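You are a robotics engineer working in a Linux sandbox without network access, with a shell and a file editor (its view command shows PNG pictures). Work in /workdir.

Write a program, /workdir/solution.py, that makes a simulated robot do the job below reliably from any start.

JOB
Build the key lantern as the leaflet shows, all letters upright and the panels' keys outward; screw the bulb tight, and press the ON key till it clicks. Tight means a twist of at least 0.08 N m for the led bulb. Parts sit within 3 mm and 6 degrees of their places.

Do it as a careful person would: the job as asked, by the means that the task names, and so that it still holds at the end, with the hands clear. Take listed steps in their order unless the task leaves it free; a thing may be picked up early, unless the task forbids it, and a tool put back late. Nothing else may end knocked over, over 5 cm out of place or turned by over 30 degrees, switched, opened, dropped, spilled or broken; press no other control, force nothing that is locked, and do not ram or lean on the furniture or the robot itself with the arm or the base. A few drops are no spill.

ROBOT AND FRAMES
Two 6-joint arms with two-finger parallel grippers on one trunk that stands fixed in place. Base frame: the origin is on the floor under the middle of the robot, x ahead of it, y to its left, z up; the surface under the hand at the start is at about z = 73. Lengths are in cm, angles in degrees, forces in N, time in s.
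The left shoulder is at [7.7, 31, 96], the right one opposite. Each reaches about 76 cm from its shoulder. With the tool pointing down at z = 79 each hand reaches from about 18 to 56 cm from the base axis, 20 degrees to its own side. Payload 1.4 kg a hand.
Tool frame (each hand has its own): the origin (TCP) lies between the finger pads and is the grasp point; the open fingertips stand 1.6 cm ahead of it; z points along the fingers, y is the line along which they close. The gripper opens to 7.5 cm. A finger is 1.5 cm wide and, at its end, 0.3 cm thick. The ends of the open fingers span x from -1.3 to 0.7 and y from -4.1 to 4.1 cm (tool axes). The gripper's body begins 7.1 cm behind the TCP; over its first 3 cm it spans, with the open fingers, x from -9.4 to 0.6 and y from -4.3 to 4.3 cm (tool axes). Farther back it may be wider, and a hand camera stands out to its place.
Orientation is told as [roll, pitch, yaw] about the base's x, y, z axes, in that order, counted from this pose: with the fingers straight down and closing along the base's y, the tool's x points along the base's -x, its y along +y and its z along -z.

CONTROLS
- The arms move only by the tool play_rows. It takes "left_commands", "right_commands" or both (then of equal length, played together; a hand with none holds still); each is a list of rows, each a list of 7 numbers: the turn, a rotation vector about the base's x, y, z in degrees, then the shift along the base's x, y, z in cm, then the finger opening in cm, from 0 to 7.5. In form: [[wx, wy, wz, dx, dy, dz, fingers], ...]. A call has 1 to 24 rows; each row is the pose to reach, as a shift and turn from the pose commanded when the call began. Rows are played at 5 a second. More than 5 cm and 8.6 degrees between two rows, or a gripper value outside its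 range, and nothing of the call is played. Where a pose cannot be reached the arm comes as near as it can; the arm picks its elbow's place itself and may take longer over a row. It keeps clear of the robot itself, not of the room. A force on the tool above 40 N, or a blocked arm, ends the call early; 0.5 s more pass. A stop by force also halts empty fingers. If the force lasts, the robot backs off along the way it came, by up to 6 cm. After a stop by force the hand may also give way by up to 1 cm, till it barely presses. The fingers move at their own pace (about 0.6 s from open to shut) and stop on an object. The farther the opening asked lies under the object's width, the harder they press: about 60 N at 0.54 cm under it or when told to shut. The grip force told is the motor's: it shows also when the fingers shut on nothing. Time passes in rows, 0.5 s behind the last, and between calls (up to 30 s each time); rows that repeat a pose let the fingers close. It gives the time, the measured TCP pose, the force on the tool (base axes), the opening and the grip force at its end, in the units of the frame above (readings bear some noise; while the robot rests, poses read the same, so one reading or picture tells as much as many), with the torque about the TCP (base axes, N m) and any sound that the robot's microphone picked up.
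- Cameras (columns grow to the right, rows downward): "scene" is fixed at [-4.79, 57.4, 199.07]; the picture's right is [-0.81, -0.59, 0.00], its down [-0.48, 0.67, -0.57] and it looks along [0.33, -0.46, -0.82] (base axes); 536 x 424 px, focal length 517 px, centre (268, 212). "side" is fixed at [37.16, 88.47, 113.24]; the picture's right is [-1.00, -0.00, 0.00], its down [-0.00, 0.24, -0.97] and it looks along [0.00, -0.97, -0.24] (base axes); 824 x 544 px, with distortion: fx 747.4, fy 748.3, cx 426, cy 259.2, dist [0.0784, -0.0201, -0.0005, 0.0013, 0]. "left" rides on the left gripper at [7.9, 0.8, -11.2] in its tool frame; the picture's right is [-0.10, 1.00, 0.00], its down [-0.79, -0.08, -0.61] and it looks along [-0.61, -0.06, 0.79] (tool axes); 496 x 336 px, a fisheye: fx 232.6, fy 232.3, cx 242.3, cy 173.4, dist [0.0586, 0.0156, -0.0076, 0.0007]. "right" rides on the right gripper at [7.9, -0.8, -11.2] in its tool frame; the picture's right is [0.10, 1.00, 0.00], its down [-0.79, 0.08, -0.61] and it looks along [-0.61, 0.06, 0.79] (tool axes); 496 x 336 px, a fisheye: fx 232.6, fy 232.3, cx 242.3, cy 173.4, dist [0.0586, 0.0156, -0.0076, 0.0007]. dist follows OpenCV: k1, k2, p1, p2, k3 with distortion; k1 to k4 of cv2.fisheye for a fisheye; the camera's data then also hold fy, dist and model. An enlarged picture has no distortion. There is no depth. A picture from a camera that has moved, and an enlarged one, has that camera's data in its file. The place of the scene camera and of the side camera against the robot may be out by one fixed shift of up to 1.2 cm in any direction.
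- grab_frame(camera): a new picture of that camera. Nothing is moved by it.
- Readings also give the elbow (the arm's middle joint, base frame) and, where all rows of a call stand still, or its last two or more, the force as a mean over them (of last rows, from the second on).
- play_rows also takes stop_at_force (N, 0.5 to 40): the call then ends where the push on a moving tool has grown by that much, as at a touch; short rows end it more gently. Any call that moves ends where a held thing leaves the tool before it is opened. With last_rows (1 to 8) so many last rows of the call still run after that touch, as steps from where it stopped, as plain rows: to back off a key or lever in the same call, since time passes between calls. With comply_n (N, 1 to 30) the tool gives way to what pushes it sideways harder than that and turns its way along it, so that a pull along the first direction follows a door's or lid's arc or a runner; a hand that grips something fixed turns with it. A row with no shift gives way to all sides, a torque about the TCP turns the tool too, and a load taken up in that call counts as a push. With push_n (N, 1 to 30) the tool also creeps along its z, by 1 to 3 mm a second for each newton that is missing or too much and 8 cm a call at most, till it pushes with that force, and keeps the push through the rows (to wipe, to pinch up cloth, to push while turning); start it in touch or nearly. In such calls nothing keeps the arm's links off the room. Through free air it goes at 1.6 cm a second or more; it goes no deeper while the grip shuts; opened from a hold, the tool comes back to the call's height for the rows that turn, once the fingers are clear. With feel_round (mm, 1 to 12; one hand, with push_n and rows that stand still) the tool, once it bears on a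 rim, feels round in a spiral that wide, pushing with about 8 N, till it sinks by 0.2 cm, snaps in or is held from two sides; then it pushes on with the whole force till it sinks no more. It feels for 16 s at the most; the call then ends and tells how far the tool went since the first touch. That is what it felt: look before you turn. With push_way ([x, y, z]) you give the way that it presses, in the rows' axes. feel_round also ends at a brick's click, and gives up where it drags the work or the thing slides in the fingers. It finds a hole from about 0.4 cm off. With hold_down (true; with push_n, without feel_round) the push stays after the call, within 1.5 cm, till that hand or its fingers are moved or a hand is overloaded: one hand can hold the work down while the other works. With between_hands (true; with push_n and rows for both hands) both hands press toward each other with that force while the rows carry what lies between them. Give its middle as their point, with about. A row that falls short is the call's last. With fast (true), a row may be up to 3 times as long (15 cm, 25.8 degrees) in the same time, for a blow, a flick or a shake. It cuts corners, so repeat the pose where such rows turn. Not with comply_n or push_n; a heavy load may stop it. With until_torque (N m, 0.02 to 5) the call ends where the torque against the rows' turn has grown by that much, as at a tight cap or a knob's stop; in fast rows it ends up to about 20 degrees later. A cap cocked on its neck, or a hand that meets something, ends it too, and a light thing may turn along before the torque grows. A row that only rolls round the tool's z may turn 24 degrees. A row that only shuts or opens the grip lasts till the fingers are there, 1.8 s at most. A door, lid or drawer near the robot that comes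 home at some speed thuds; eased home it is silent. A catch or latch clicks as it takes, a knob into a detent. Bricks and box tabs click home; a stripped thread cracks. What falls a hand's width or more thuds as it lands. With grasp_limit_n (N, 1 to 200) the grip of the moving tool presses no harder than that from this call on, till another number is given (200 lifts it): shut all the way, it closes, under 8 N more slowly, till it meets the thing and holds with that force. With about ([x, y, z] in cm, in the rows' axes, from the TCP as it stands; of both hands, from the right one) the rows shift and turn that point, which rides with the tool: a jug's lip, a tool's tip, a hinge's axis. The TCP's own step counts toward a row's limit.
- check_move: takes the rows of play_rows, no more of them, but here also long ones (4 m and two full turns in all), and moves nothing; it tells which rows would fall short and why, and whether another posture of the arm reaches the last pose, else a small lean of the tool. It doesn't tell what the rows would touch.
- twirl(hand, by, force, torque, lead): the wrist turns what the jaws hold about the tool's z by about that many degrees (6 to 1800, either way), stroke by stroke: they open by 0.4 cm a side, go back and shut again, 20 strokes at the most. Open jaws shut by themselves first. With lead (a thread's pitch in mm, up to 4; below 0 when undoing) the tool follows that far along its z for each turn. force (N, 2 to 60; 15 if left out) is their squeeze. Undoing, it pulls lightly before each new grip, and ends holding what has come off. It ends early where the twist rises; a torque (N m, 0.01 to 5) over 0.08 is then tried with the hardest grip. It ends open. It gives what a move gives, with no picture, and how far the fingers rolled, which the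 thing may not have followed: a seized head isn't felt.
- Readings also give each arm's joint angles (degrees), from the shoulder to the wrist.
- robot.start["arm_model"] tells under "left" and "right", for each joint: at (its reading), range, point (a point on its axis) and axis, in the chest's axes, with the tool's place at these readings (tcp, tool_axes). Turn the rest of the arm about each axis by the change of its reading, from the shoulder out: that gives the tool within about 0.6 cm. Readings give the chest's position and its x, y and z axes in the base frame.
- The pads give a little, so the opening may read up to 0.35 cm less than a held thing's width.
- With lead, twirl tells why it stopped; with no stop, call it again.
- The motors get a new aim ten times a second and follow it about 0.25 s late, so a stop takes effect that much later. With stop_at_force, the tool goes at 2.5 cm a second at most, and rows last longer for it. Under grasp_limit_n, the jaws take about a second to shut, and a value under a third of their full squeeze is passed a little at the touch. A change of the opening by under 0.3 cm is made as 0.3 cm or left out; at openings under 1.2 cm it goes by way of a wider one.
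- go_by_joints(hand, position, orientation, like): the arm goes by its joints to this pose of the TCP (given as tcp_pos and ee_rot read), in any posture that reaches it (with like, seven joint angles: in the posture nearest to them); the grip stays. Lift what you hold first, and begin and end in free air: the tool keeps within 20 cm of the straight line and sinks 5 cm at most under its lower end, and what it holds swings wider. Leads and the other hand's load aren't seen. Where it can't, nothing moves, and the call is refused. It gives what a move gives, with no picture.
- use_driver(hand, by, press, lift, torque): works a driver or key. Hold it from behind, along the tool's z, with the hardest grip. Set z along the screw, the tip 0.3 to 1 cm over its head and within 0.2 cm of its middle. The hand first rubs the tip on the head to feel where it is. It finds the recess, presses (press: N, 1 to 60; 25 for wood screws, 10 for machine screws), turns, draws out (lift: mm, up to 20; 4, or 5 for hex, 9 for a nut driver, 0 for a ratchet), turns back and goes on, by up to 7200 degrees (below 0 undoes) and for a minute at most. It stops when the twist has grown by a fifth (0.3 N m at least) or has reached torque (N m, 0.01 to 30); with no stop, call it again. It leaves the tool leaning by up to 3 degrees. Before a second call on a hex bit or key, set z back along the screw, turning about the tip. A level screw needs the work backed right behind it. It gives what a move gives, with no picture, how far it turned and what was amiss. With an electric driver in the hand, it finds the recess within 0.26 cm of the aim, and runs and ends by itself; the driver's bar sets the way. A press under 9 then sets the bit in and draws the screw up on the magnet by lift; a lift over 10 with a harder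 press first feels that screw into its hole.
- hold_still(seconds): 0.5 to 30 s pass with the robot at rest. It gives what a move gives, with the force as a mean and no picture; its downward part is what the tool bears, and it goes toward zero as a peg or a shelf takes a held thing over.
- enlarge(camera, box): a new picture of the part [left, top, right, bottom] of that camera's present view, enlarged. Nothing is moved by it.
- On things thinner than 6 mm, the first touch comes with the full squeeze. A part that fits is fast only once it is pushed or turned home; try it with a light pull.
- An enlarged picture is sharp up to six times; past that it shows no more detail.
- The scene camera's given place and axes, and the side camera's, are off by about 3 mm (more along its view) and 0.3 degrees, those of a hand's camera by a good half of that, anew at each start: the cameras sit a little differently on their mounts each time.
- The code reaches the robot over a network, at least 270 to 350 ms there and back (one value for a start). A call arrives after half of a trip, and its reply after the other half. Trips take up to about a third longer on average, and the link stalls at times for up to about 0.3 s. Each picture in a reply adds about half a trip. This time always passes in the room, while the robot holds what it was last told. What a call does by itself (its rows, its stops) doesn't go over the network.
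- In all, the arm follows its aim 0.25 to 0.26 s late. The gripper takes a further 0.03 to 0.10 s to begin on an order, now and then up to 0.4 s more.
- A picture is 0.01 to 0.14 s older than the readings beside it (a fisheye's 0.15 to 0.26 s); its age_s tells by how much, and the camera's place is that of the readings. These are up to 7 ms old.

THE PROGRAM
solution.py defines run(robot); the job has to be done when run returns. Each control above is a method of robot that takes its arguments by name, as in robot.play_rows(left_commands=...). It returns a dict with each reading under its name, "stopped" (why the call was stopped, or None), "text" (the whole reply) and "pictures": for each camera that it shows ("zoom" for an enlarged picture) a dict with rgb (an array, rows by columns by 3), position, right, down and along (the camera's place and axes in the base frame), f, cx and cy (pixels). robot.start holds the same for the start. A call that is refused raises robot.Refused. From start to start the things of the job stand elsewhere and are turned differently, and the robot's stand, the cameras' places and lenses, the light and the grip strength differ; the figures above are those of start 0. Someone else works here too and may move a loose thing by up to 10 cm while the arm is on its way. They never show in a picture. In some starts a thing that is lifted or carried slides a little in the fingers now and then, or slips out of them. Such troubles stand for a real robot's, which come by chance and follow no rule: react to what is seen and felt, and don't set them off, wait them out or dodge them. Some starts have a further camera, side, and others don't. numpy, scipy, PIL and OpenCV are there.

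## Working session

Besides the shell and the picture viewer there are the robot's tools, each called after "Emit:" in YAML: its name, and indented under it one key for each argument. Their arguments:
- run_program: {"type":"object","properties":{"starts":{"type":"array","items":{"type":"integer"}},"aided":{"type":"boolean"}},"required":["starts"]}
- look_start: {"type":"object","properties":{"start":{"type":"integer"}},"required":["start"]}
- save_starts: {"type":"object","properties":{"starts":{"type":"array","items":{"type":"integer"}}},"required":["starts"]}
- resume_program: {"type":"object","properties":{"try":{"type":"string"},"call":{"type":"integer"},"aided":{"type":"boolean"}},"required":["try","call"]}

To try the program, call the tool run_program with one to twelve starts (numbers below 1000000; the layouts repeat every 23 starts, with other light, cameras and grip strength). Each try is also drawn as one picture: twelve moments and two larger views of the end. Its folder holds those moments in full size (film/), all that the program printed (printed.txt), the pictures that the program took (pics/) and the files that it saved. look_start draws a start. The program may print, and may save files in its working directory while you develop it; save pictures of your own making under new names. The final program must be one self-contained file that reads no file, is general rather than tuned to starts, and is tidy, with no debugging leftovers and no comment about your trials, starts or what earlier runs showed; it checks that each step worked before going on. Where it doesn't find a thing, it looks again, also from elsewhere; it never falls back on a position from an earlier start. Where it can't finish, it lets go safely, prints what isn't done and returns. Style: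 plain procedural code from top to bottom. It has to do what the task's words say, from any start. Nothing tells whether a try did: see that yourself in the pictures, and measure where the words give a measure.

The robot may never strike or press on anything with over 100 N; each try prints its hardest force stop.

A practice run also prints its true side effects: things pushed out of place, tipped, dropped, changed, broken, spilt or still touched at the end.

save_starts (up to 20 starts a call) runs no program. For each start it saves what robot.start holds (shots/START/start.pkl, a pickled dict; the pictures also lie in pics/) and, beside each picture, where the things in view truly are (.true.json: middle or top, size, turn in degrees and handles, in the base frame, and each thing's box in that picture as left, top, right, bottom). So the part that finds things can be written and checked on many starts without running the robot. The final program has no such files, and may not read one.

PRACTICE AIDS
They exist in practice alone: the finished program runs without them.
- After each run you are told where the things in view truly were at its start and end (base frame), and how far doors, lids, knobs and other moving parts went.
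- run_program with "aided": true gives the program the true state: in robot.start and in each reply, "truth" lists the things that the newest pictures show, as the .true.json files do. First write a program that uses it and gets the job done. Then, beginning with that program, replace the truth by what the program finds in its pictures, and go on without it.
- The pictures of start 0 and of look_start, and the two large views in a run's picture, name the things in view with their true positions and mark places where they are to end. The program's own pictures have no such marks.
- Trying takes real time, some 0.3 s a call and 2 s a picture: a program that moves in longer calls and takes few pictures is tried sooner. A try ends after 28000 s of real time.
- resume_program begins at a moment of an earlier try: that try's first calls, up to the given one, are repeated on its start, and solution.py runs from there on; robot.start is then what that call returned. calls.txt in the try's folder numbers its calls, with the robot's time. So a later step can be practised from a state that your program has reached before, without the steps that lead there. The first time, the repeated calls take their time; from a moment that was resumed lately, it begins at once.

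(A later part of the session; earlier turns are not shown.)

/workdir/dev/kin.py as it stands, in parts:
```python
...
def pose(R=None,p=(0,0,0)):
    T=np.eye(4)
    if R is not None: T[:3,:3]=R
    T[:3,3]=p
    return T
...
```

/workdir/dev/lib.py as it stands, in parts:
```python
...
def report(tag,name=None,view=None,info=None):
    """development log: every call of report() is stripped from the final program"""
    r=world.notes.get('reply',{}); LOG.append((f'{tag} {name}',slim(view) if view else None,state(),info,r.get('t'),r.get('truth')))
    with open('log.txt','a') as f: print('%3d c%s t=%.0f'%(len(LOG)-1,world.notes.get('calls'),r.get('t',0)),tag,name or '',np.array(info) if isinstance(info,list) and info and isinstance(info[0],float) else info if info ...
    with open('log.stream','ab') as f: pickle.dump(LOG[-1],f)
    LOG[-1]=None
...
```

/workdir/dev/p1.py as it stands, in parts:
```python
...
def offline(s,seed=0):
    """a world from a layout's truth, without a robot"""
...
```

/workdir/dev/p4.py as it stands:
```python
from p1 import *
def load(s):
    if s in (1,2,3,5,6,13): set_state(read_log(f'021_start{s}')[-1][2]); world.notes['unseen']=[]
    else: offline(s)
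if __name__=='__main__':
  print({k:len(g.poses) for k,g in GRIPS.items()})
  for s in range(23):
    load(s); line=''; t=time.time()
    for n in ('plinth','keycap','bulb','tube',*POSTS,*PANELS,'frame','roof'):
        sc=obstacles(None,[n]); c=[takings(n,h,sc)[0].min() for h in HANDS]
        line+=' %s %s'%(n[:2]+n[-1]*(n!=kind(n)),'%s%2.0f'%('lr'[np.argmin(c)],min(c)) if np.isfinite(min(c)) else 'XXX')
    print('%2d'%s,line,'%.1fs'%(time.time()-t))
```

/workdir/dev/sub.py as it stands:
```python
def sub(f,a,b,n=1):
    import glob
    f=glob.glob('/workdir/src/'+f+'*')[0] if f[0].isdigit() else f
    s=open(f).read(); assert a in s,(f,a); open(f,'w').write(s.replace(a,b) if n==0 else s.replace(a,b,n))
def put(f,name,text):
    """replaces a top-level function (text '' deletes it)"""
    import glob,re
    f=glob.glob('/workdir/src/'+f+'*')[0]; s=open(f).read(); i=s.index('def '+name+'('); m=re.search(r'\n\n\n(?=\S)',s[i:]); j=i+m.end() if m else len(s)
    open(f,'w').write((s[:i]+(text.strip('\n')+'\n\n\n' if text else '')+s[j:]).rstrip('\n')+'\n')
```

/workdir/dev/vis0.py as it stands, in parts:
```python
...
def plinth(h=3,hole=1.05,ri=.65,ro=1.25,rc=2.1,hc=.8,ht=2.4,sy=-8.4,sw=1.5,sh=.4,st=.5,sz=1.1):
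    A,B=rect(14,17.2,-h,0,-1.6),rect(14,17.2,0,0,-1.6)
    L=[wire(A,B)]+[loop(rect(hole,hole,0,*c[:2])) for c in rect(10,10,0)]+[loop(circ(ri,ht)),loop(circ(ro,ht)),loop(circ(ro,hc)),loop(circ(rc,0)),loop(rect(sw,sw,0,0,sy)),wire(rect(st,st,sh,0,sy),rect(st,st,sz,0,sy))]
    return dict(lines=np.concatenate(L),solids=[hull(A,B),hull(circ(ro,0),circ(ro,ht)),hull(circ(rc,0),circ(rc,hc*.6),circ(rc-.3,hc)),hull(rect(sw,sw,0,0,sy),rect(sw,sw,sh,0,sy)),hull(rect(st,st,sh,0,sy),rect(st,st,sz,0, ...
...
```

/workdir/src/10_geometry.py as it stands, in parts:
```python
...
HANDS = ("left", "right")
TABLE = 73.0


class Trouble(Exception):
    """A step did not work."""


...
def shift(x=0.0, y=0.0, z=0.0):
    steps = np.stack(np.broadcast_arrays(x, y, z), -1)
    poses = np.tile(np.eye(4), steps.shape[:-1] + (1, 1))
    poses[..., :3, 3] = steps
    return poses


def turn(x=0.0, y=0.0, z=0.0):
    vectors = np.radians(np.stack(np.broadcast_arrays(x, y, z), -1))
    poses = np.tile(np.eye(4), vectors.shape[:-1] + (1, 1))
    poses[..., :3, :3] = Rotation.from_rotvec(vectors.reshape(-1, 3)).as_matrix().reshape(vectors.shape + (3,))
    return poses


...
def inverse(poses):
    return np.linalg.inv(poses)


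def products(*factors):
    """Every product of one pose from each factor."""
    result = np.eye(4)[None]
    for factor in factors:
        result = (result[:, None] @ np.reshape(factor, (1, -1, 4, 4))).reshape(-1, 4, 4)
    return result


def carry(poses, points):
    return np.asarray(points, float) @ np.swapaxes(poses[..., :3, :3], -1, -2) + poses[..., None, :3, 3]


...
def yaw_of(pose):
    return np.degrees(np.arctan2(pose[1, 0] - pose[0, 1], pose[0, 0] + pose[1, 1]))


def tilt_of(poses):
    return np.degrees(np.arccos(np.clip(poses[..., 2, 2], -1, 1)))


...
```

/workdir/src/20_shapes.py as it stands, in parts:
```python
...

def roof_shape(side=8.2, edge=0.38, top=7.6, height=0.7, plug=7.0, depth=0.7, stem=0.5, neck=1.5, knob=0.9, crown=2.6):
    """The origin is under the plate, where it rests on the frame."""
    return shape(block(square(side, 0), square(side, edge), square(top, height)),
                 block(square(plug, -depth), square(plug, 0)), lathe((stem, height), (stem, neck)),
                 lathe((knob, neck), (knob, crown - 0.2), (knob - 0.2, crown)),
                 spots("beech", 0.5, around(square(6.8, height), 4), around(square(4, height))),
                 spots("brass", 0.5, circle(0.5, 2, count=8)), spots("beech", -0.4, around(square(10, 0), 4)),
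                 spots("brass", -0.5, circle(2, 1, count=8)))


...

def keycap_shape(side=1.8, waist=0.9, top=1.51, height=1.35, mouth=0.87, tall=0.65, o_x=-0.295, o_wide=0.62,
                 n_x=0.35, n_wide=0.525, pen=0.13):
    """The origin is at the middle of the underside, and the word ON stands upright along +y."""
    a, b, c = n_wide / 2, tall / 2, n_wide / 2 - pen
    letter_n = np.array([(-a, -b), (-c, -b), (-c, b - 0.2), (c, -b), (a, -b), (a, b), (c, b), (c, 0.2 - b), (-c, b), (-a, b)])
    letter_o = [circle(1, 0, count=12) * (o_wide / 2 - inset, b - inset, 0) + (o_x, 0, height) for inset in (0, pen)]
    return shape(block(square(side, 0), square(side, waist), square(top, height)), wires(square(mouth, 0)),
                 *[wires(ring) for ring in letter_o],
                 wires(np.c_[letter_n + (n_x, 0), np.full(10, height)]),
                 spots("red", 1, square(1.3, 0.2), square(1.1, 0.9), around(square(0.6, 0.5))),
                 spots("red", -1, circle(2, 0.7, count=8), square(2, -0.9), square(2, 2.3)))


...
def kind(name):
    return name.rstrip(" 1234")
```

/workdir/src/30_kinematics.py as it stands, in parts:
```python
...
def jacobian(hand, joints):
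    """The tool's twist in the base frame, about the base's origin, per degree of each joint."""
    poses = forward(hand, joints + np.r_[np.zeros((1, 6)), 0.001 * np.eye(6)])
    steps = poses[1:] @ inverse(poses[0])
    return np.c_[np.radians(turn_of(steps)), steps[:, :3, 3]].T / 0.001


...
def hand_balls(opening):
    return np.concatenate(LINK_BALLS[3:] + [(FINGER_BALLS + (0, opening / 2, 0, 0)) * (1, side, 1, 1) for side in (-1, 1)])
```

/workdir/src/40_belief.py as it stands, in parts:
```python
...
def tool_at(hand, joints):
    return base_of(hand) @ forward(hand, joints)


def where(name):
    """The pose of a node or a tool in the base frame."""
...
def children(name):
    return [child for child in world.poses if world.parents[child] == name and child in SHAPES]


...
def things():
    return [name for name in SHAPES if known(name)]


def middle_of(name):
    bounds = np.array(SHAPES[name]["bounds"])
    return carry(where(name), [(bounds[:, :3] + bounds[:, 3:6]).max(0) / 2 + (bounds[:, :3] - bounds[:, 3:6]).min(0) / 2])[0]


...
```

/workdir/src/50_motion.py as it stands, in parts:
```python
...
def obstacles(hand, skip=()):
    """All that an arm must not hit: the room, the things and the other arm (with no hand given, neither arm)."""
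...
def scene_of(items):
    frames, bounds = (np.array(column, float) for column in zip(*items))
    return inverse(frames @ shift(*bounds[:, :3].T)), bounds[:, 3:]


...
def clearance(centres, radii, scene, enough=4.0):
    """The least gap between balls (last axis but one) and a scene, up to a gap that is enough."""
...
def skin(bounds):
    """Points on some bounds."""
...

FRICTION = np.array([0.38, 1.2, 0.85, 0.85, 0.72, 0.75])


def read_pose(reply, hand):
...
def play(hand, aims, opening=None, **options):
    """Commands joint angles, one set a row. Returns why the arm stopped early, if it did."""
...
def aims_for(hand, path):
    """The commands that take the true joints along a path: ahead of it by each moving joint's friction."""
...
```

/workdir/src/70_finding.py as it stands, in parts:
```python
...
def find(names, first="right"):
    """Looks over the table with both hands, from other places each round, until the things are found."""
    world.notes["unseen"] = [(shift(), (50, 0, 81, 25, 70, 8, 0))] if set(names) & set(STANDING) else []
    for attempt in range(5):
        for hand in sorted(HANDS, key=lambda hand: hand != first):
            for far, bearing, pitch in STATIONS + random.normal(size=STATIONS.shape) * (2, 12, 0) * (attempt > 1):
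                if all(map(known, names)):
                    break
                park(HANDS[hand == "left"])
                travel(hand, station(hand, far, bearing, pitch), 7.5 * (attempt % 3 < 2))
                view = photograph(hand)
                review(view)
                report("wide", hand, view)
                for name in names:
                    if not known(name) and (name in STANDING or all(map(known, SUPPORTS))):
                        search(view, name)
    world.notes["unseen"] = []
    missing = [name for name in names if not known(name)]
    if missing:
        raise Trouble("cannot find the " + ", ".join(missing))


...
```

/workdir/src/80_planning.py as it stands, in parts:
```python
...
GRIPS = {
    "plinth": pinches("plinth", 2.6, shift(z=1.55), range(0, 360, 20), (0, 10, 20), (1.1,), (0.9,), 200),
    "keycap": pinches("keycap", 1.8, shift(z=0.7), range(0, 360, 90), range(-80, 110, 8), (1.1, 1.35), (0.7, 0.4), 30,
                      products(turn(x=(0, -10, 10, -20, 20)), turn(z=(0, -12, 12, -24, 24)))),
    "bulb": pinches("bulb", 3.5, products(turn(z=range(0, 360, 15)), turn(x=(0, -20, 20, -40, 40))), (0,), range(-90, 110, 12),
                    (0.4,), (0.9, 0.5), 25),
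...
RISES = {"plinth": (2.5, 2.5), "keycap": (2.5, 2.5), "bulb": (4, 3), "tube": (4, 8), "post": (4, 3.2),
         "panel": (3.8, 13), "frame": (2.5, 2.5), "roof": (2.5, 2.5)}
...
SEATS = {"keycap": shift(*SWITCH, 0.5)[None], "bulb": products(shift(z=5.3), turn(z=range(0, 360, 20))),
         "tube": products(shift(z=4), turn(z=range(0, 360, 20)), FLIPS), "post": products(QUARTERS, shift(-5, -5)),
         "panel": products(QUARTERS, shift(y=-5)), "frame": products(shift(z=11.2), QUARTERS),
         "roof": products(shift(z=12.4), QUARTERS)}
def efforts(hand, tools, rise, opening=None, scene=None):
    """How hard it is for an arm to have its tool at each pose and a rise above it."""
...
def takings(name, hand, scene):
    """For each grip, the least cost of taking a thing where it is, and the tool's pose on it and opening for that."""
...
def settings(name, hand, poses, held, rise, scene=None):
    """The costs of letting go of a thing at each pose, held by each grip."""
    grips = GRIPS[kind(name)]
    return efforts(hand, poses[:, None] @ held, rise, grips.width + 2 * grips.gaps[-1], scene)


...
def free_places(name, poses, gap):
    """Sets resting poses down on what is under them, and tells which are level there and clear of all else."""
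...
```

View /workdir/m.png

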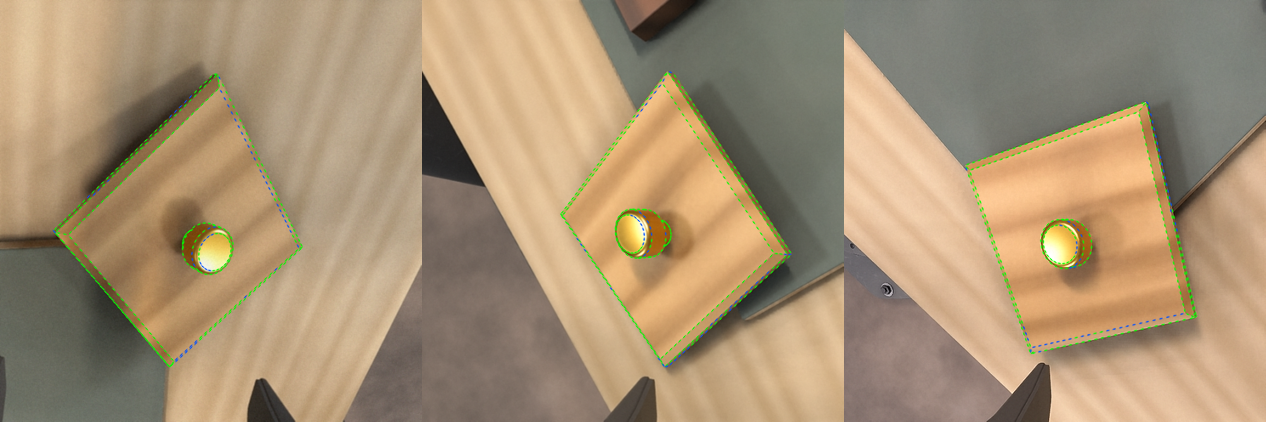

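```bash
cd /workdir/dev; python - <<'E'
from sub import *
sub('20','''side=1.8, waist=0.9, top=1.51, height=1.35, mouth=0.87, tall=0.65, o_x=-0.295, o_wide=0.62,
                 n_x=0.35, n_wide=0.525, pen=0.13''','''side=1.75, waist=0.92, top=1.485, height=1.37, mouth=0.85, tall=0.643, o_x=-0.313, o_wide=0.617,
                 n_x=0.328, n_wide=0.516, pen=0.124''')
sub('20','side=8.2, edge=0.38, top=7.6, height=0.7, plug=7.0, depth=0.7, stem=0.5, neck=1.5, knob=0.9, crown=2.6','side=8.24, edge=0.34, top=7.63, height=0.67, plug=7.0, depth=0.7, stem=0.5, neck=1.5, knob=0.9, crown=2.6')
sub('80','"keycap", 1.8,','"keycap", 1.75,')
sub('10','class Trouble','OTHER = {"left": "right", "right": "left"}\n\n\nclass Trouble') 
sub('10','TABLE = 73.0\n\n\nOTHER = {"left": "right", "right": "left"}\n','OTHER = {"left": "right", "right": "left"}\nTABLE = 73.0\n')
for f in ('50','70'): sub(f,'HANDS[hand == "left"]','OTHER[hand]',0)
put('50','drive','''
def give(hand, joints, force, point):
    """How far each joint gives while the tool exerts a force at a point."""
    moves = jacobian(hand, joints)
    return np.degrees(np.degrees(force @ (moves[3:] + np.cross(moves[:3].T, point).T)) / 100 / STIFFNESS)


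def bearing(hand, joints):
    """How far each joint gives under what the hand holds."""
    return sum((give(hand, joints, np.array([0, 0, WEIGHTS[kind(name)]]), carry(
        tool_at(hand, joints) @ inverse(where(hand)), [middle_of(name)])[0]) for name in children(hand)), np.zeros(6))


def drive(hand, path, opening=None, learn=False):
    """Moves along a path of true joint angles in free air. Slow moves teach the joints' friction."""
    arm, before, load = world.arms[hand], world.arms[hand].read, bearing(hand, path[-1])
    stopped = play(hand, aims_for(hand, path) + np.linspace(bearing(hand, path[0]), load, len(path)), opening)
    if stopped:
        raise Trouble(f"the {hand} arm was stopped: {stopped}")
    for joint in np.flatnonzero(learn & (np.abs(arm.read - before) > 0.7)):
        way = int(arm.side[joint] < 0)
        lag = np.clip(arm.side[joint] * (arm.aim - load - arm.read)[joint], 0.3 * FRICTION[joint], 2 * FRICTION[joint])
        arm.lag[way, joint] += 0.3 * (arm.side[joint] * lag - arm.lag[way, joint])
''')
sub('50','FRICTION = np.array([0.38, 1.2, 0.85, 0.85, 0.72, 0.75])\n','''FRICTION = np.array([0.38, 1.2, 0.85, 0.85, 0.72, 0.75])
WEIGHTS = {"plinth": 4.5, "keycap": 0, "bulb": 0.15, "tube": 0.4, "post": 0.2, "panel": 0.6, "frame": 0.8, "roof": 0.7}
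''')
E
cat >> ../src/80_planning.py <<'E'


def key_presses():
    """Poses of the shut fingers on the keycap, in the plinth's frame, that keep clear of the finished lantern."""
    poses = products(SEATS["keycap"] @ shift(z=1.37), turn(z=range(0, 360, 20)), turn(x=range(0, 36, 7)),
                     turn(z=range(0, 360, 20)), DOWN, shift(z=-1.6))
    balls, lantern = hand_balls(0.0), scene_of([(shift(), (0, 0, 6.5, 6.3, 6.3, 6.7, 0)), (shift(), (0, 0, -13, 50, 50, 10, 0))])
    return poses[clearance(carry(poses, balls[:, :3]), balls[:, 3], lantern) > 1.0]


def least_pairing(costs, allowed):
    """The pairing of parts (rows) with seats (columns) that costs least, for each table of costs."""
    orders = np.array([order for order in itertools.permutations(range(4)) if allowed[range(4), order].all()])
    totals = np.minimum(costs, 300)[..., range(4), orders].sum(-1)
    return orders[totals.argmin(-1)], totals.min(-1)


def seats_allowed(names):
    """Any post fits any corner. Cream panels go on the switch's side and the back, and red ones on the sides."""
    return np.array([[names is POSTS or world.notes["red"][name] == bool(seat % 2) for seat in range(4)] for name in names])


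def direct_costs(names, plinths, scene=None):
    """The cost of bringing each of some like parts to each seat in one move, by pose of the plinth."""
    seats, held, rise = SEATS[kind(names[0])], GRIPS[kind(names[0])].poses, RISES[kind(names[0])][1]
    seats, least = seats[::len(seats) // 5 + 1], np.inf
    for hand in HANDS:
        starts = np.array([takings(name, hand, obstacles(None, [name]))[0] for name in names])
        able = random.permutation(np.flatnonzero(starts.min(0) < 70))[:400 if len(plinths) == 1 else 40 * len(names) + 20]
        ends = settings(names[0], hand, products(plinths, seats), held[able], rise, scene)
        ends = ends.reshape(len(plinths), 1, len(seats), -1)
        least = np.minimum(least, (starts[:, None, able] + ends).min(-1, initial=np.inf))
    return least


def building_costs(plinths):
    """How hard the rest of the job is with the plinth at each pose."""
    total = sum(least_pairing(direct_costs(names, plinths), seats_allowed(names))[1] for names in (POSTS, PANELS))
    for name in ("keycap", "tube", "frame", "roof"):
        upright = GRIPS[name].poses[tilt_of(GRIPS[name].poses @ DOWN) < 42]
        upright = upright[random.permutation(len(upright))[:80]]
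        ends = np.min([settings(name, hand, plinths @ SEATS[name][0], upright, RISES[name][1]).min(1) for hand in HANDS], 0)
        total = total + np.minimum(np.minimum(direct_costs([name], plinths).min((1, 2)), ends + 30), 300)
    turning = [np.sort(efforts(hand, plinths[:, None] @ SEATS["bulb"] @ DOWN, 3))[:, 4:9].mean(1) for hand in HANDS]
    pressing = [efforts(hand, plinths[:, None] @ key_presses()[::3], 3).min(1) for hand in HANDS]
    return total + np.minimum(np.min(turning, 0), 300) + 2 * np.minimum(np.min(pressing, 0), 150)


def building_site():
    """Where the plinth should stand for the arms to reach every seat."""
    now, scene = where("plinth"), obstacles(None, ["plinth"])
    loose = scene_of([(where(name), bounds) for name in things() if name not in STANDING for bounds in SHAPES[name]["bounds"]])
    starts = {hand: takings("plinth", hand, scene)[0] for hand in HANDS}
    best, spread = now, np.array([8, 9, 200])
    for count in (260, 60):
        x, y, yaw = random.normal(size=(20 * count, 3)).T * spread[:, None]
        poses = shift(best[0, 3] + x, best[1, 3] + y) @ turn(z=yaw_of(best) + yaw) @ RESTS["plinth"][0][0]
        poses, free = free_places("plinth", poses, 1.0)
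        poses = np.r_[[now, best], poses[free & (poses[:, 2, 3] < now[2, 3] + 0.5)][:count]]
        moving = np.min([(starts[hand] + settings("plinth", hand, poses, GRIPS["plinth"].poses, 2.5)).min(1) for hand in HANDS], 0)
        crowding = 25 * np.exp(-clearance(carry(poses, skin(SHAPES["plinth"]["bounds"][:1])), 0.0, loose, 8.0) / 2)
        costs = building_costs(poses) + crowding + (moving + 15) * (norm(poses - now, axis=(1, 2)) > 0)
        best, spread = poses[costs.argmin()], np.array([1.5, 1.5, 8])
    report("site", None, None, [*best[:2, 3], yaw_of(best), costs.min(), costs[0]])
    return best
E
cat > p5.py <<'E'
from p4 import *
import lib
lib.report=lambda *a:print(np.array(a[3]).round(0),end=' ')
for s in map(int,sys.argv[1:]) if len(sys.argv)>1 else range(23):
    offline(s); world.notes['red']=dict(zip(PANELS,(False,True,True,False))); t=time.time(); print('%2d'%s,where('plinth')[:2,3].round(0),round(yaw_of(where('plinth'))),end=' '); P=building_site()
    for N in (POSTS,PANELS):
        c=direct_costs(N,P[None])[0]; o=least_pairing(c,seats_allowed(N))[0]; print(c[range(4),o].round(0),end=' ')
    print([round(min(999,direct_costs([n],P[None]).min())) for n in('frame','roof')],'%.0fs'%(time.time()-t))
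E
python p5.py
```

```text
 0 [ 48. -10.] -80 [ 41.  -9.   7. 277. 765.] [11. 11. 12. 13.] [14. 12. 72. 45.] [11, 4] 3s
 1 [49. -7.] -85 [ 43.  -4.  13. 332. 919.] [13. 14. 20. 16.] [25. 13. 55. 58.] [10, 11] 3s
 2 [47. -3.] -110 [  38.    1. -163.  211.  833.] [15.  8.  8.  8.] [23. 13. 15. 17.] [16, 6] 3s
 3 [48. -7.] 17 [ 37.  -5.  68. 158. 266.] [ 8.  8.  9. 10.] [18. 11. 13. 13.] [7, 4] 3s
 4 [51.  2.] -128 [ 38.   3. 178. 195. 814.] [12.  7.  8.  8.] [16. 13. 18. 14.] [10, 8] 3s
 5 [ 54. -12.] -149 [ 42.  -6.  10. 264. 866.] [ 9.  9. 11. 11.] [17. 28. 17. 52.] [13, 6] 3s
 6 [50. -9.] -41 [ 43.  -7.   5. 324. 927.] [16. 15. 15. 16.] [23. 44. 18. 53.] [18, 8] 2s
 7 [50. -6.] -76 [ 36.   5.  77. 213. 882.] [11.  8.  8.  8.] [16. 10. 25. 18.] [16, 7] 3s
 8 [47. -8.] 145 [ 41.  -2. 110. 304. 576.] [15. 12. 12. 13.] [27. 31. 41. 50.] [14, 7] 2s
 9 [ 43. -20.] -66 [ 31. -12.  73. 184. 490.] [4. 5. 7. 9.] [39. 13. 18. 14.] [11, 3] 3s
10 [47. -8.] -33 [ 40.  -3. 107. 298. 578.] [13. 13. 16. 15.] [14. 37. 26. 53.] [8, 8] 3s
11 [ 46. -10.] -117 [ 40.  -7.  -5. 313. 824.] [13. 13. 15. 15.] [18. 16. 55. 76.] [9, 10] 2s
12 [49. -7.] 96 [  36.   -2.   72.  183. 1145.] [8. 8. 9. 9.] [19. 12. 14. 17.] [8, 7] 3s
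13 [47. -8.] -112 [ 40.  -5.  13. 219. 503.] [ 9. 10. 13. 15.] [15.  9. 25. 25.] [11, 7] 3s
14 [48. -1.] 13 [ 38.  -2. 172. 196. 589.] [9. 7. 7. 7.] [12. 19. 17. 27.] [12, 5] 3s
15 [ 48. -11.] 100 [  38.   -6.    9.  273. 1120.] [12. 11. 12. 13.] [16. 29. 18. 51.] [5, 6] 3s
16 [49. -7.] 175 [ 36.   0.  73. 174. 825.] [7. 7. 9. 8.] [20. 13. 12. 18.] [6, 5] 3s
17 [49. -5.] -137 [ 35.  -1.  14. 173. 759.] [6. 7. 8. 9.] [19. 23. 11. 12.] [12, 5] 3s
18 [48.  3.] -138 [ 36.   3. 106. 219. 828.] [12.  7.  7.  7.] [17. 25. 14. 24.] [15, 7] 3s
19 [ 50. -11.] -2 [ 39. -10.  69. 459. 504.] [ 6.  8.  9. 12.] [12. 16. 18. inf] [5, 5] 3s
20 [52.  2.] -126 [ 42.   5.  19. 207. 801.] [ 9.  9. 17. 10.] [21. 13. 16. 36.] [5, 7] 3s
21 [45.  5.] -87 [ 35.   4. -69. 140. 231.] [ 7.  6.  8. 10.] [ 9. 16. 11. 15.] [7, 12] 3s
22 [ 49. -10.] 134 [  43.   -8.  169.  442. 1270.] [14. 13. 14. 15.] [80. 49. 73. 66.] [18, 8] 2s
```

```bash
cd /workdir; ls -la src dev; wc -l src/*
```

```text
dev:
total 756
drwxr-xr-x 3 agent agent   4096 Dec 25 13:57 .
drwxr-xr-x 8 agent agent   4096 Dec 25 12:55 ..
-rw-r--r-- 1 agent agent  33429 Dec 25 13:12 018_start0.pkl
-rw-r--r-- 1 agent agent  53102 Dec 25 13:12 018_start23.pkl
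drwxr-xr-x 2 agent agent   4096 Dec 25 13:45 __pycache__
-rw-r--r-- 1 agent agent   2294 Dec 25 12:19 a1.py
-rw-r--r-- 1 agent agent   1234 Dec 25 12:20 a2.py
-rw-r--r-- 1 agent agent    790 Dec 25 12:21 a3.py
-rw-r--r-- 1 agent agent   1290 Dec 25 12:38 a4.py
-rw-r--r-- 1 agent agent   1711 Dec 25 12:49 a5.py
-rw-r--r-- 1 agent agent    926 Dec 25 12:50 a6.py
-rw-r--r-- 1 agent agent    343 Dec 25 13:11 a7.py
-rw-r--r-- 1 agent agent   1074 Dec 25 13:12 a8.py
-rw-r--r-- 1 agent agent   2633 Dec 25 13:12 a9.py
-rw-r--r-- 1 agent agent  38586 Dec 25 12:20 armerr.pkl
-rw-r--r-- 1 agent agent   2550 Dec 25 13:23 b1.py
-rw-r--r-- 1 agent agent   2224 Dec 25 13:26 b2.py
-rw-r--r-- 1 agent agent   1075 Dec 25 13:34 b3.py
-rw-r--r-- 1 agent agent 462434 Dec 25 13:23 cols.pkl
-rw-r--r-- 1 agent agent   3022 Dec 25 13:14 dims.py
-rw-r--r-- 1 agent agent   2630 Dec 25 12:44 ex.py
-rw-r--r-- 1 agent agent    969 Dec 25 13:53 f1.py
-rw-r--r-- 1 agent agent    778 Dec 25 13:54 f2.py
-rw-r--r-- 1 agent agent   2633 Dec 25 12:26 feas.py
-rw-r--r-- 1 agent agent    463 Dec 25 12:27 feas2.py
-rw-r--r-- 1 agent agent    911 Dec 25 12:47 feas3.py
-rw-r--r-- 1 agent agent   2008 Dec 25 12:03 kin.py
-rw-r--r-- 1 agent agent   4976 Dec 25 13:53 lib.py
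-rw-r--r-- 1 agent agent    644 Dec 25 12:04 mont.py
-rw-r--r-- 1 agent agent   2006 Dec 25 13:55 p1.py
-rw-r--r-- 1 agent agent    785 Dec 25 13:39 p2.py
-rw-r--r-- 1 agent agent   1099 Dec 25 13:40 p3.py
-rw-r--r-- 1 agent agent    607 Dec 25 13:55 p4.py
-rw-r--r-- 1 agent agent    606 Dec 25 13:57 p5.py
-rw-r--r-- 1 agent agent    457 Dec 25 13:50 q1.py
-rw-r--r-- 1 agent agent   1244 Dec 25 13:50 q2.py
-rw-r--r-- 1 agent agent    551 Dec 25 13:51 q3.py
-rw-r--r-- 1 agent agent   1083 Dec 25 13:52 q4.py
-rw-r--r-- 1 agent agent   1550 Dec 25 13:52 q5.py
-rw-r--r-- 1 agent agent    658 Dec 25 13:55 s1.py
-rw-r--r-- 1 agent agent    686 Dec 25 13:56 s2.py
-rw-r--r-- 1 agent agent    565 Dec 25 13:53 sub.py
-rw-r--r-- 1 agent agent    513 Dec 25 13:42 top.py
-rw-r--r-- 1 agent agent    410 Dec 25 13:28 v.py
-rw-r--r-- 1 agent agent   4940 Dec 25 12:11 vis0.py
-rw-r--r-- 1 agent agent    510 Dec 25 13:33 w.py

src:
total 100
drwxr-xr-x 2 agent agent  4096 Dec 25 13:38 .
drwxr-xr-x 8 agent agent  4096 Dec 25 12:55 ..
-rw-r--r-- 1 agent agent  2907 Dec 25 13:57 10_geometry.py
-rw-r--r-- 1 agent agent 12523 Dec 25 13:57 20_shapes.py
-rw-r--r-- 1 agent agent  4023 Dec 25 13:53 30_kinematics.py
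-rw-r--r-- 1 agent agent  5300 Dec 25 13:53 40_belief.py
-rw-r--r-- 1 agent agent 13357 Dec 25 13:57 50_motion.py
-rw-r--r-- 1 agent agent 13090 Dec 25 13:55 60_vision.py
-rw-r--r-- 1 agent agent 11544 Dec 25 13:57 70_finding.py
-rw-r--r-- 1 agent agent 13424 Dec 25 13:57 80_planning.py
   97 src/10_geometry.py
  212 src/20_shapes.py
   77 src/30_kinematics.py
  143 src/40_belief.py
  286 src/50_motion.py
  230 src/60_vision.py
  235 src/70_finding.py
  213 src/80_planning.py
 1493 total
```

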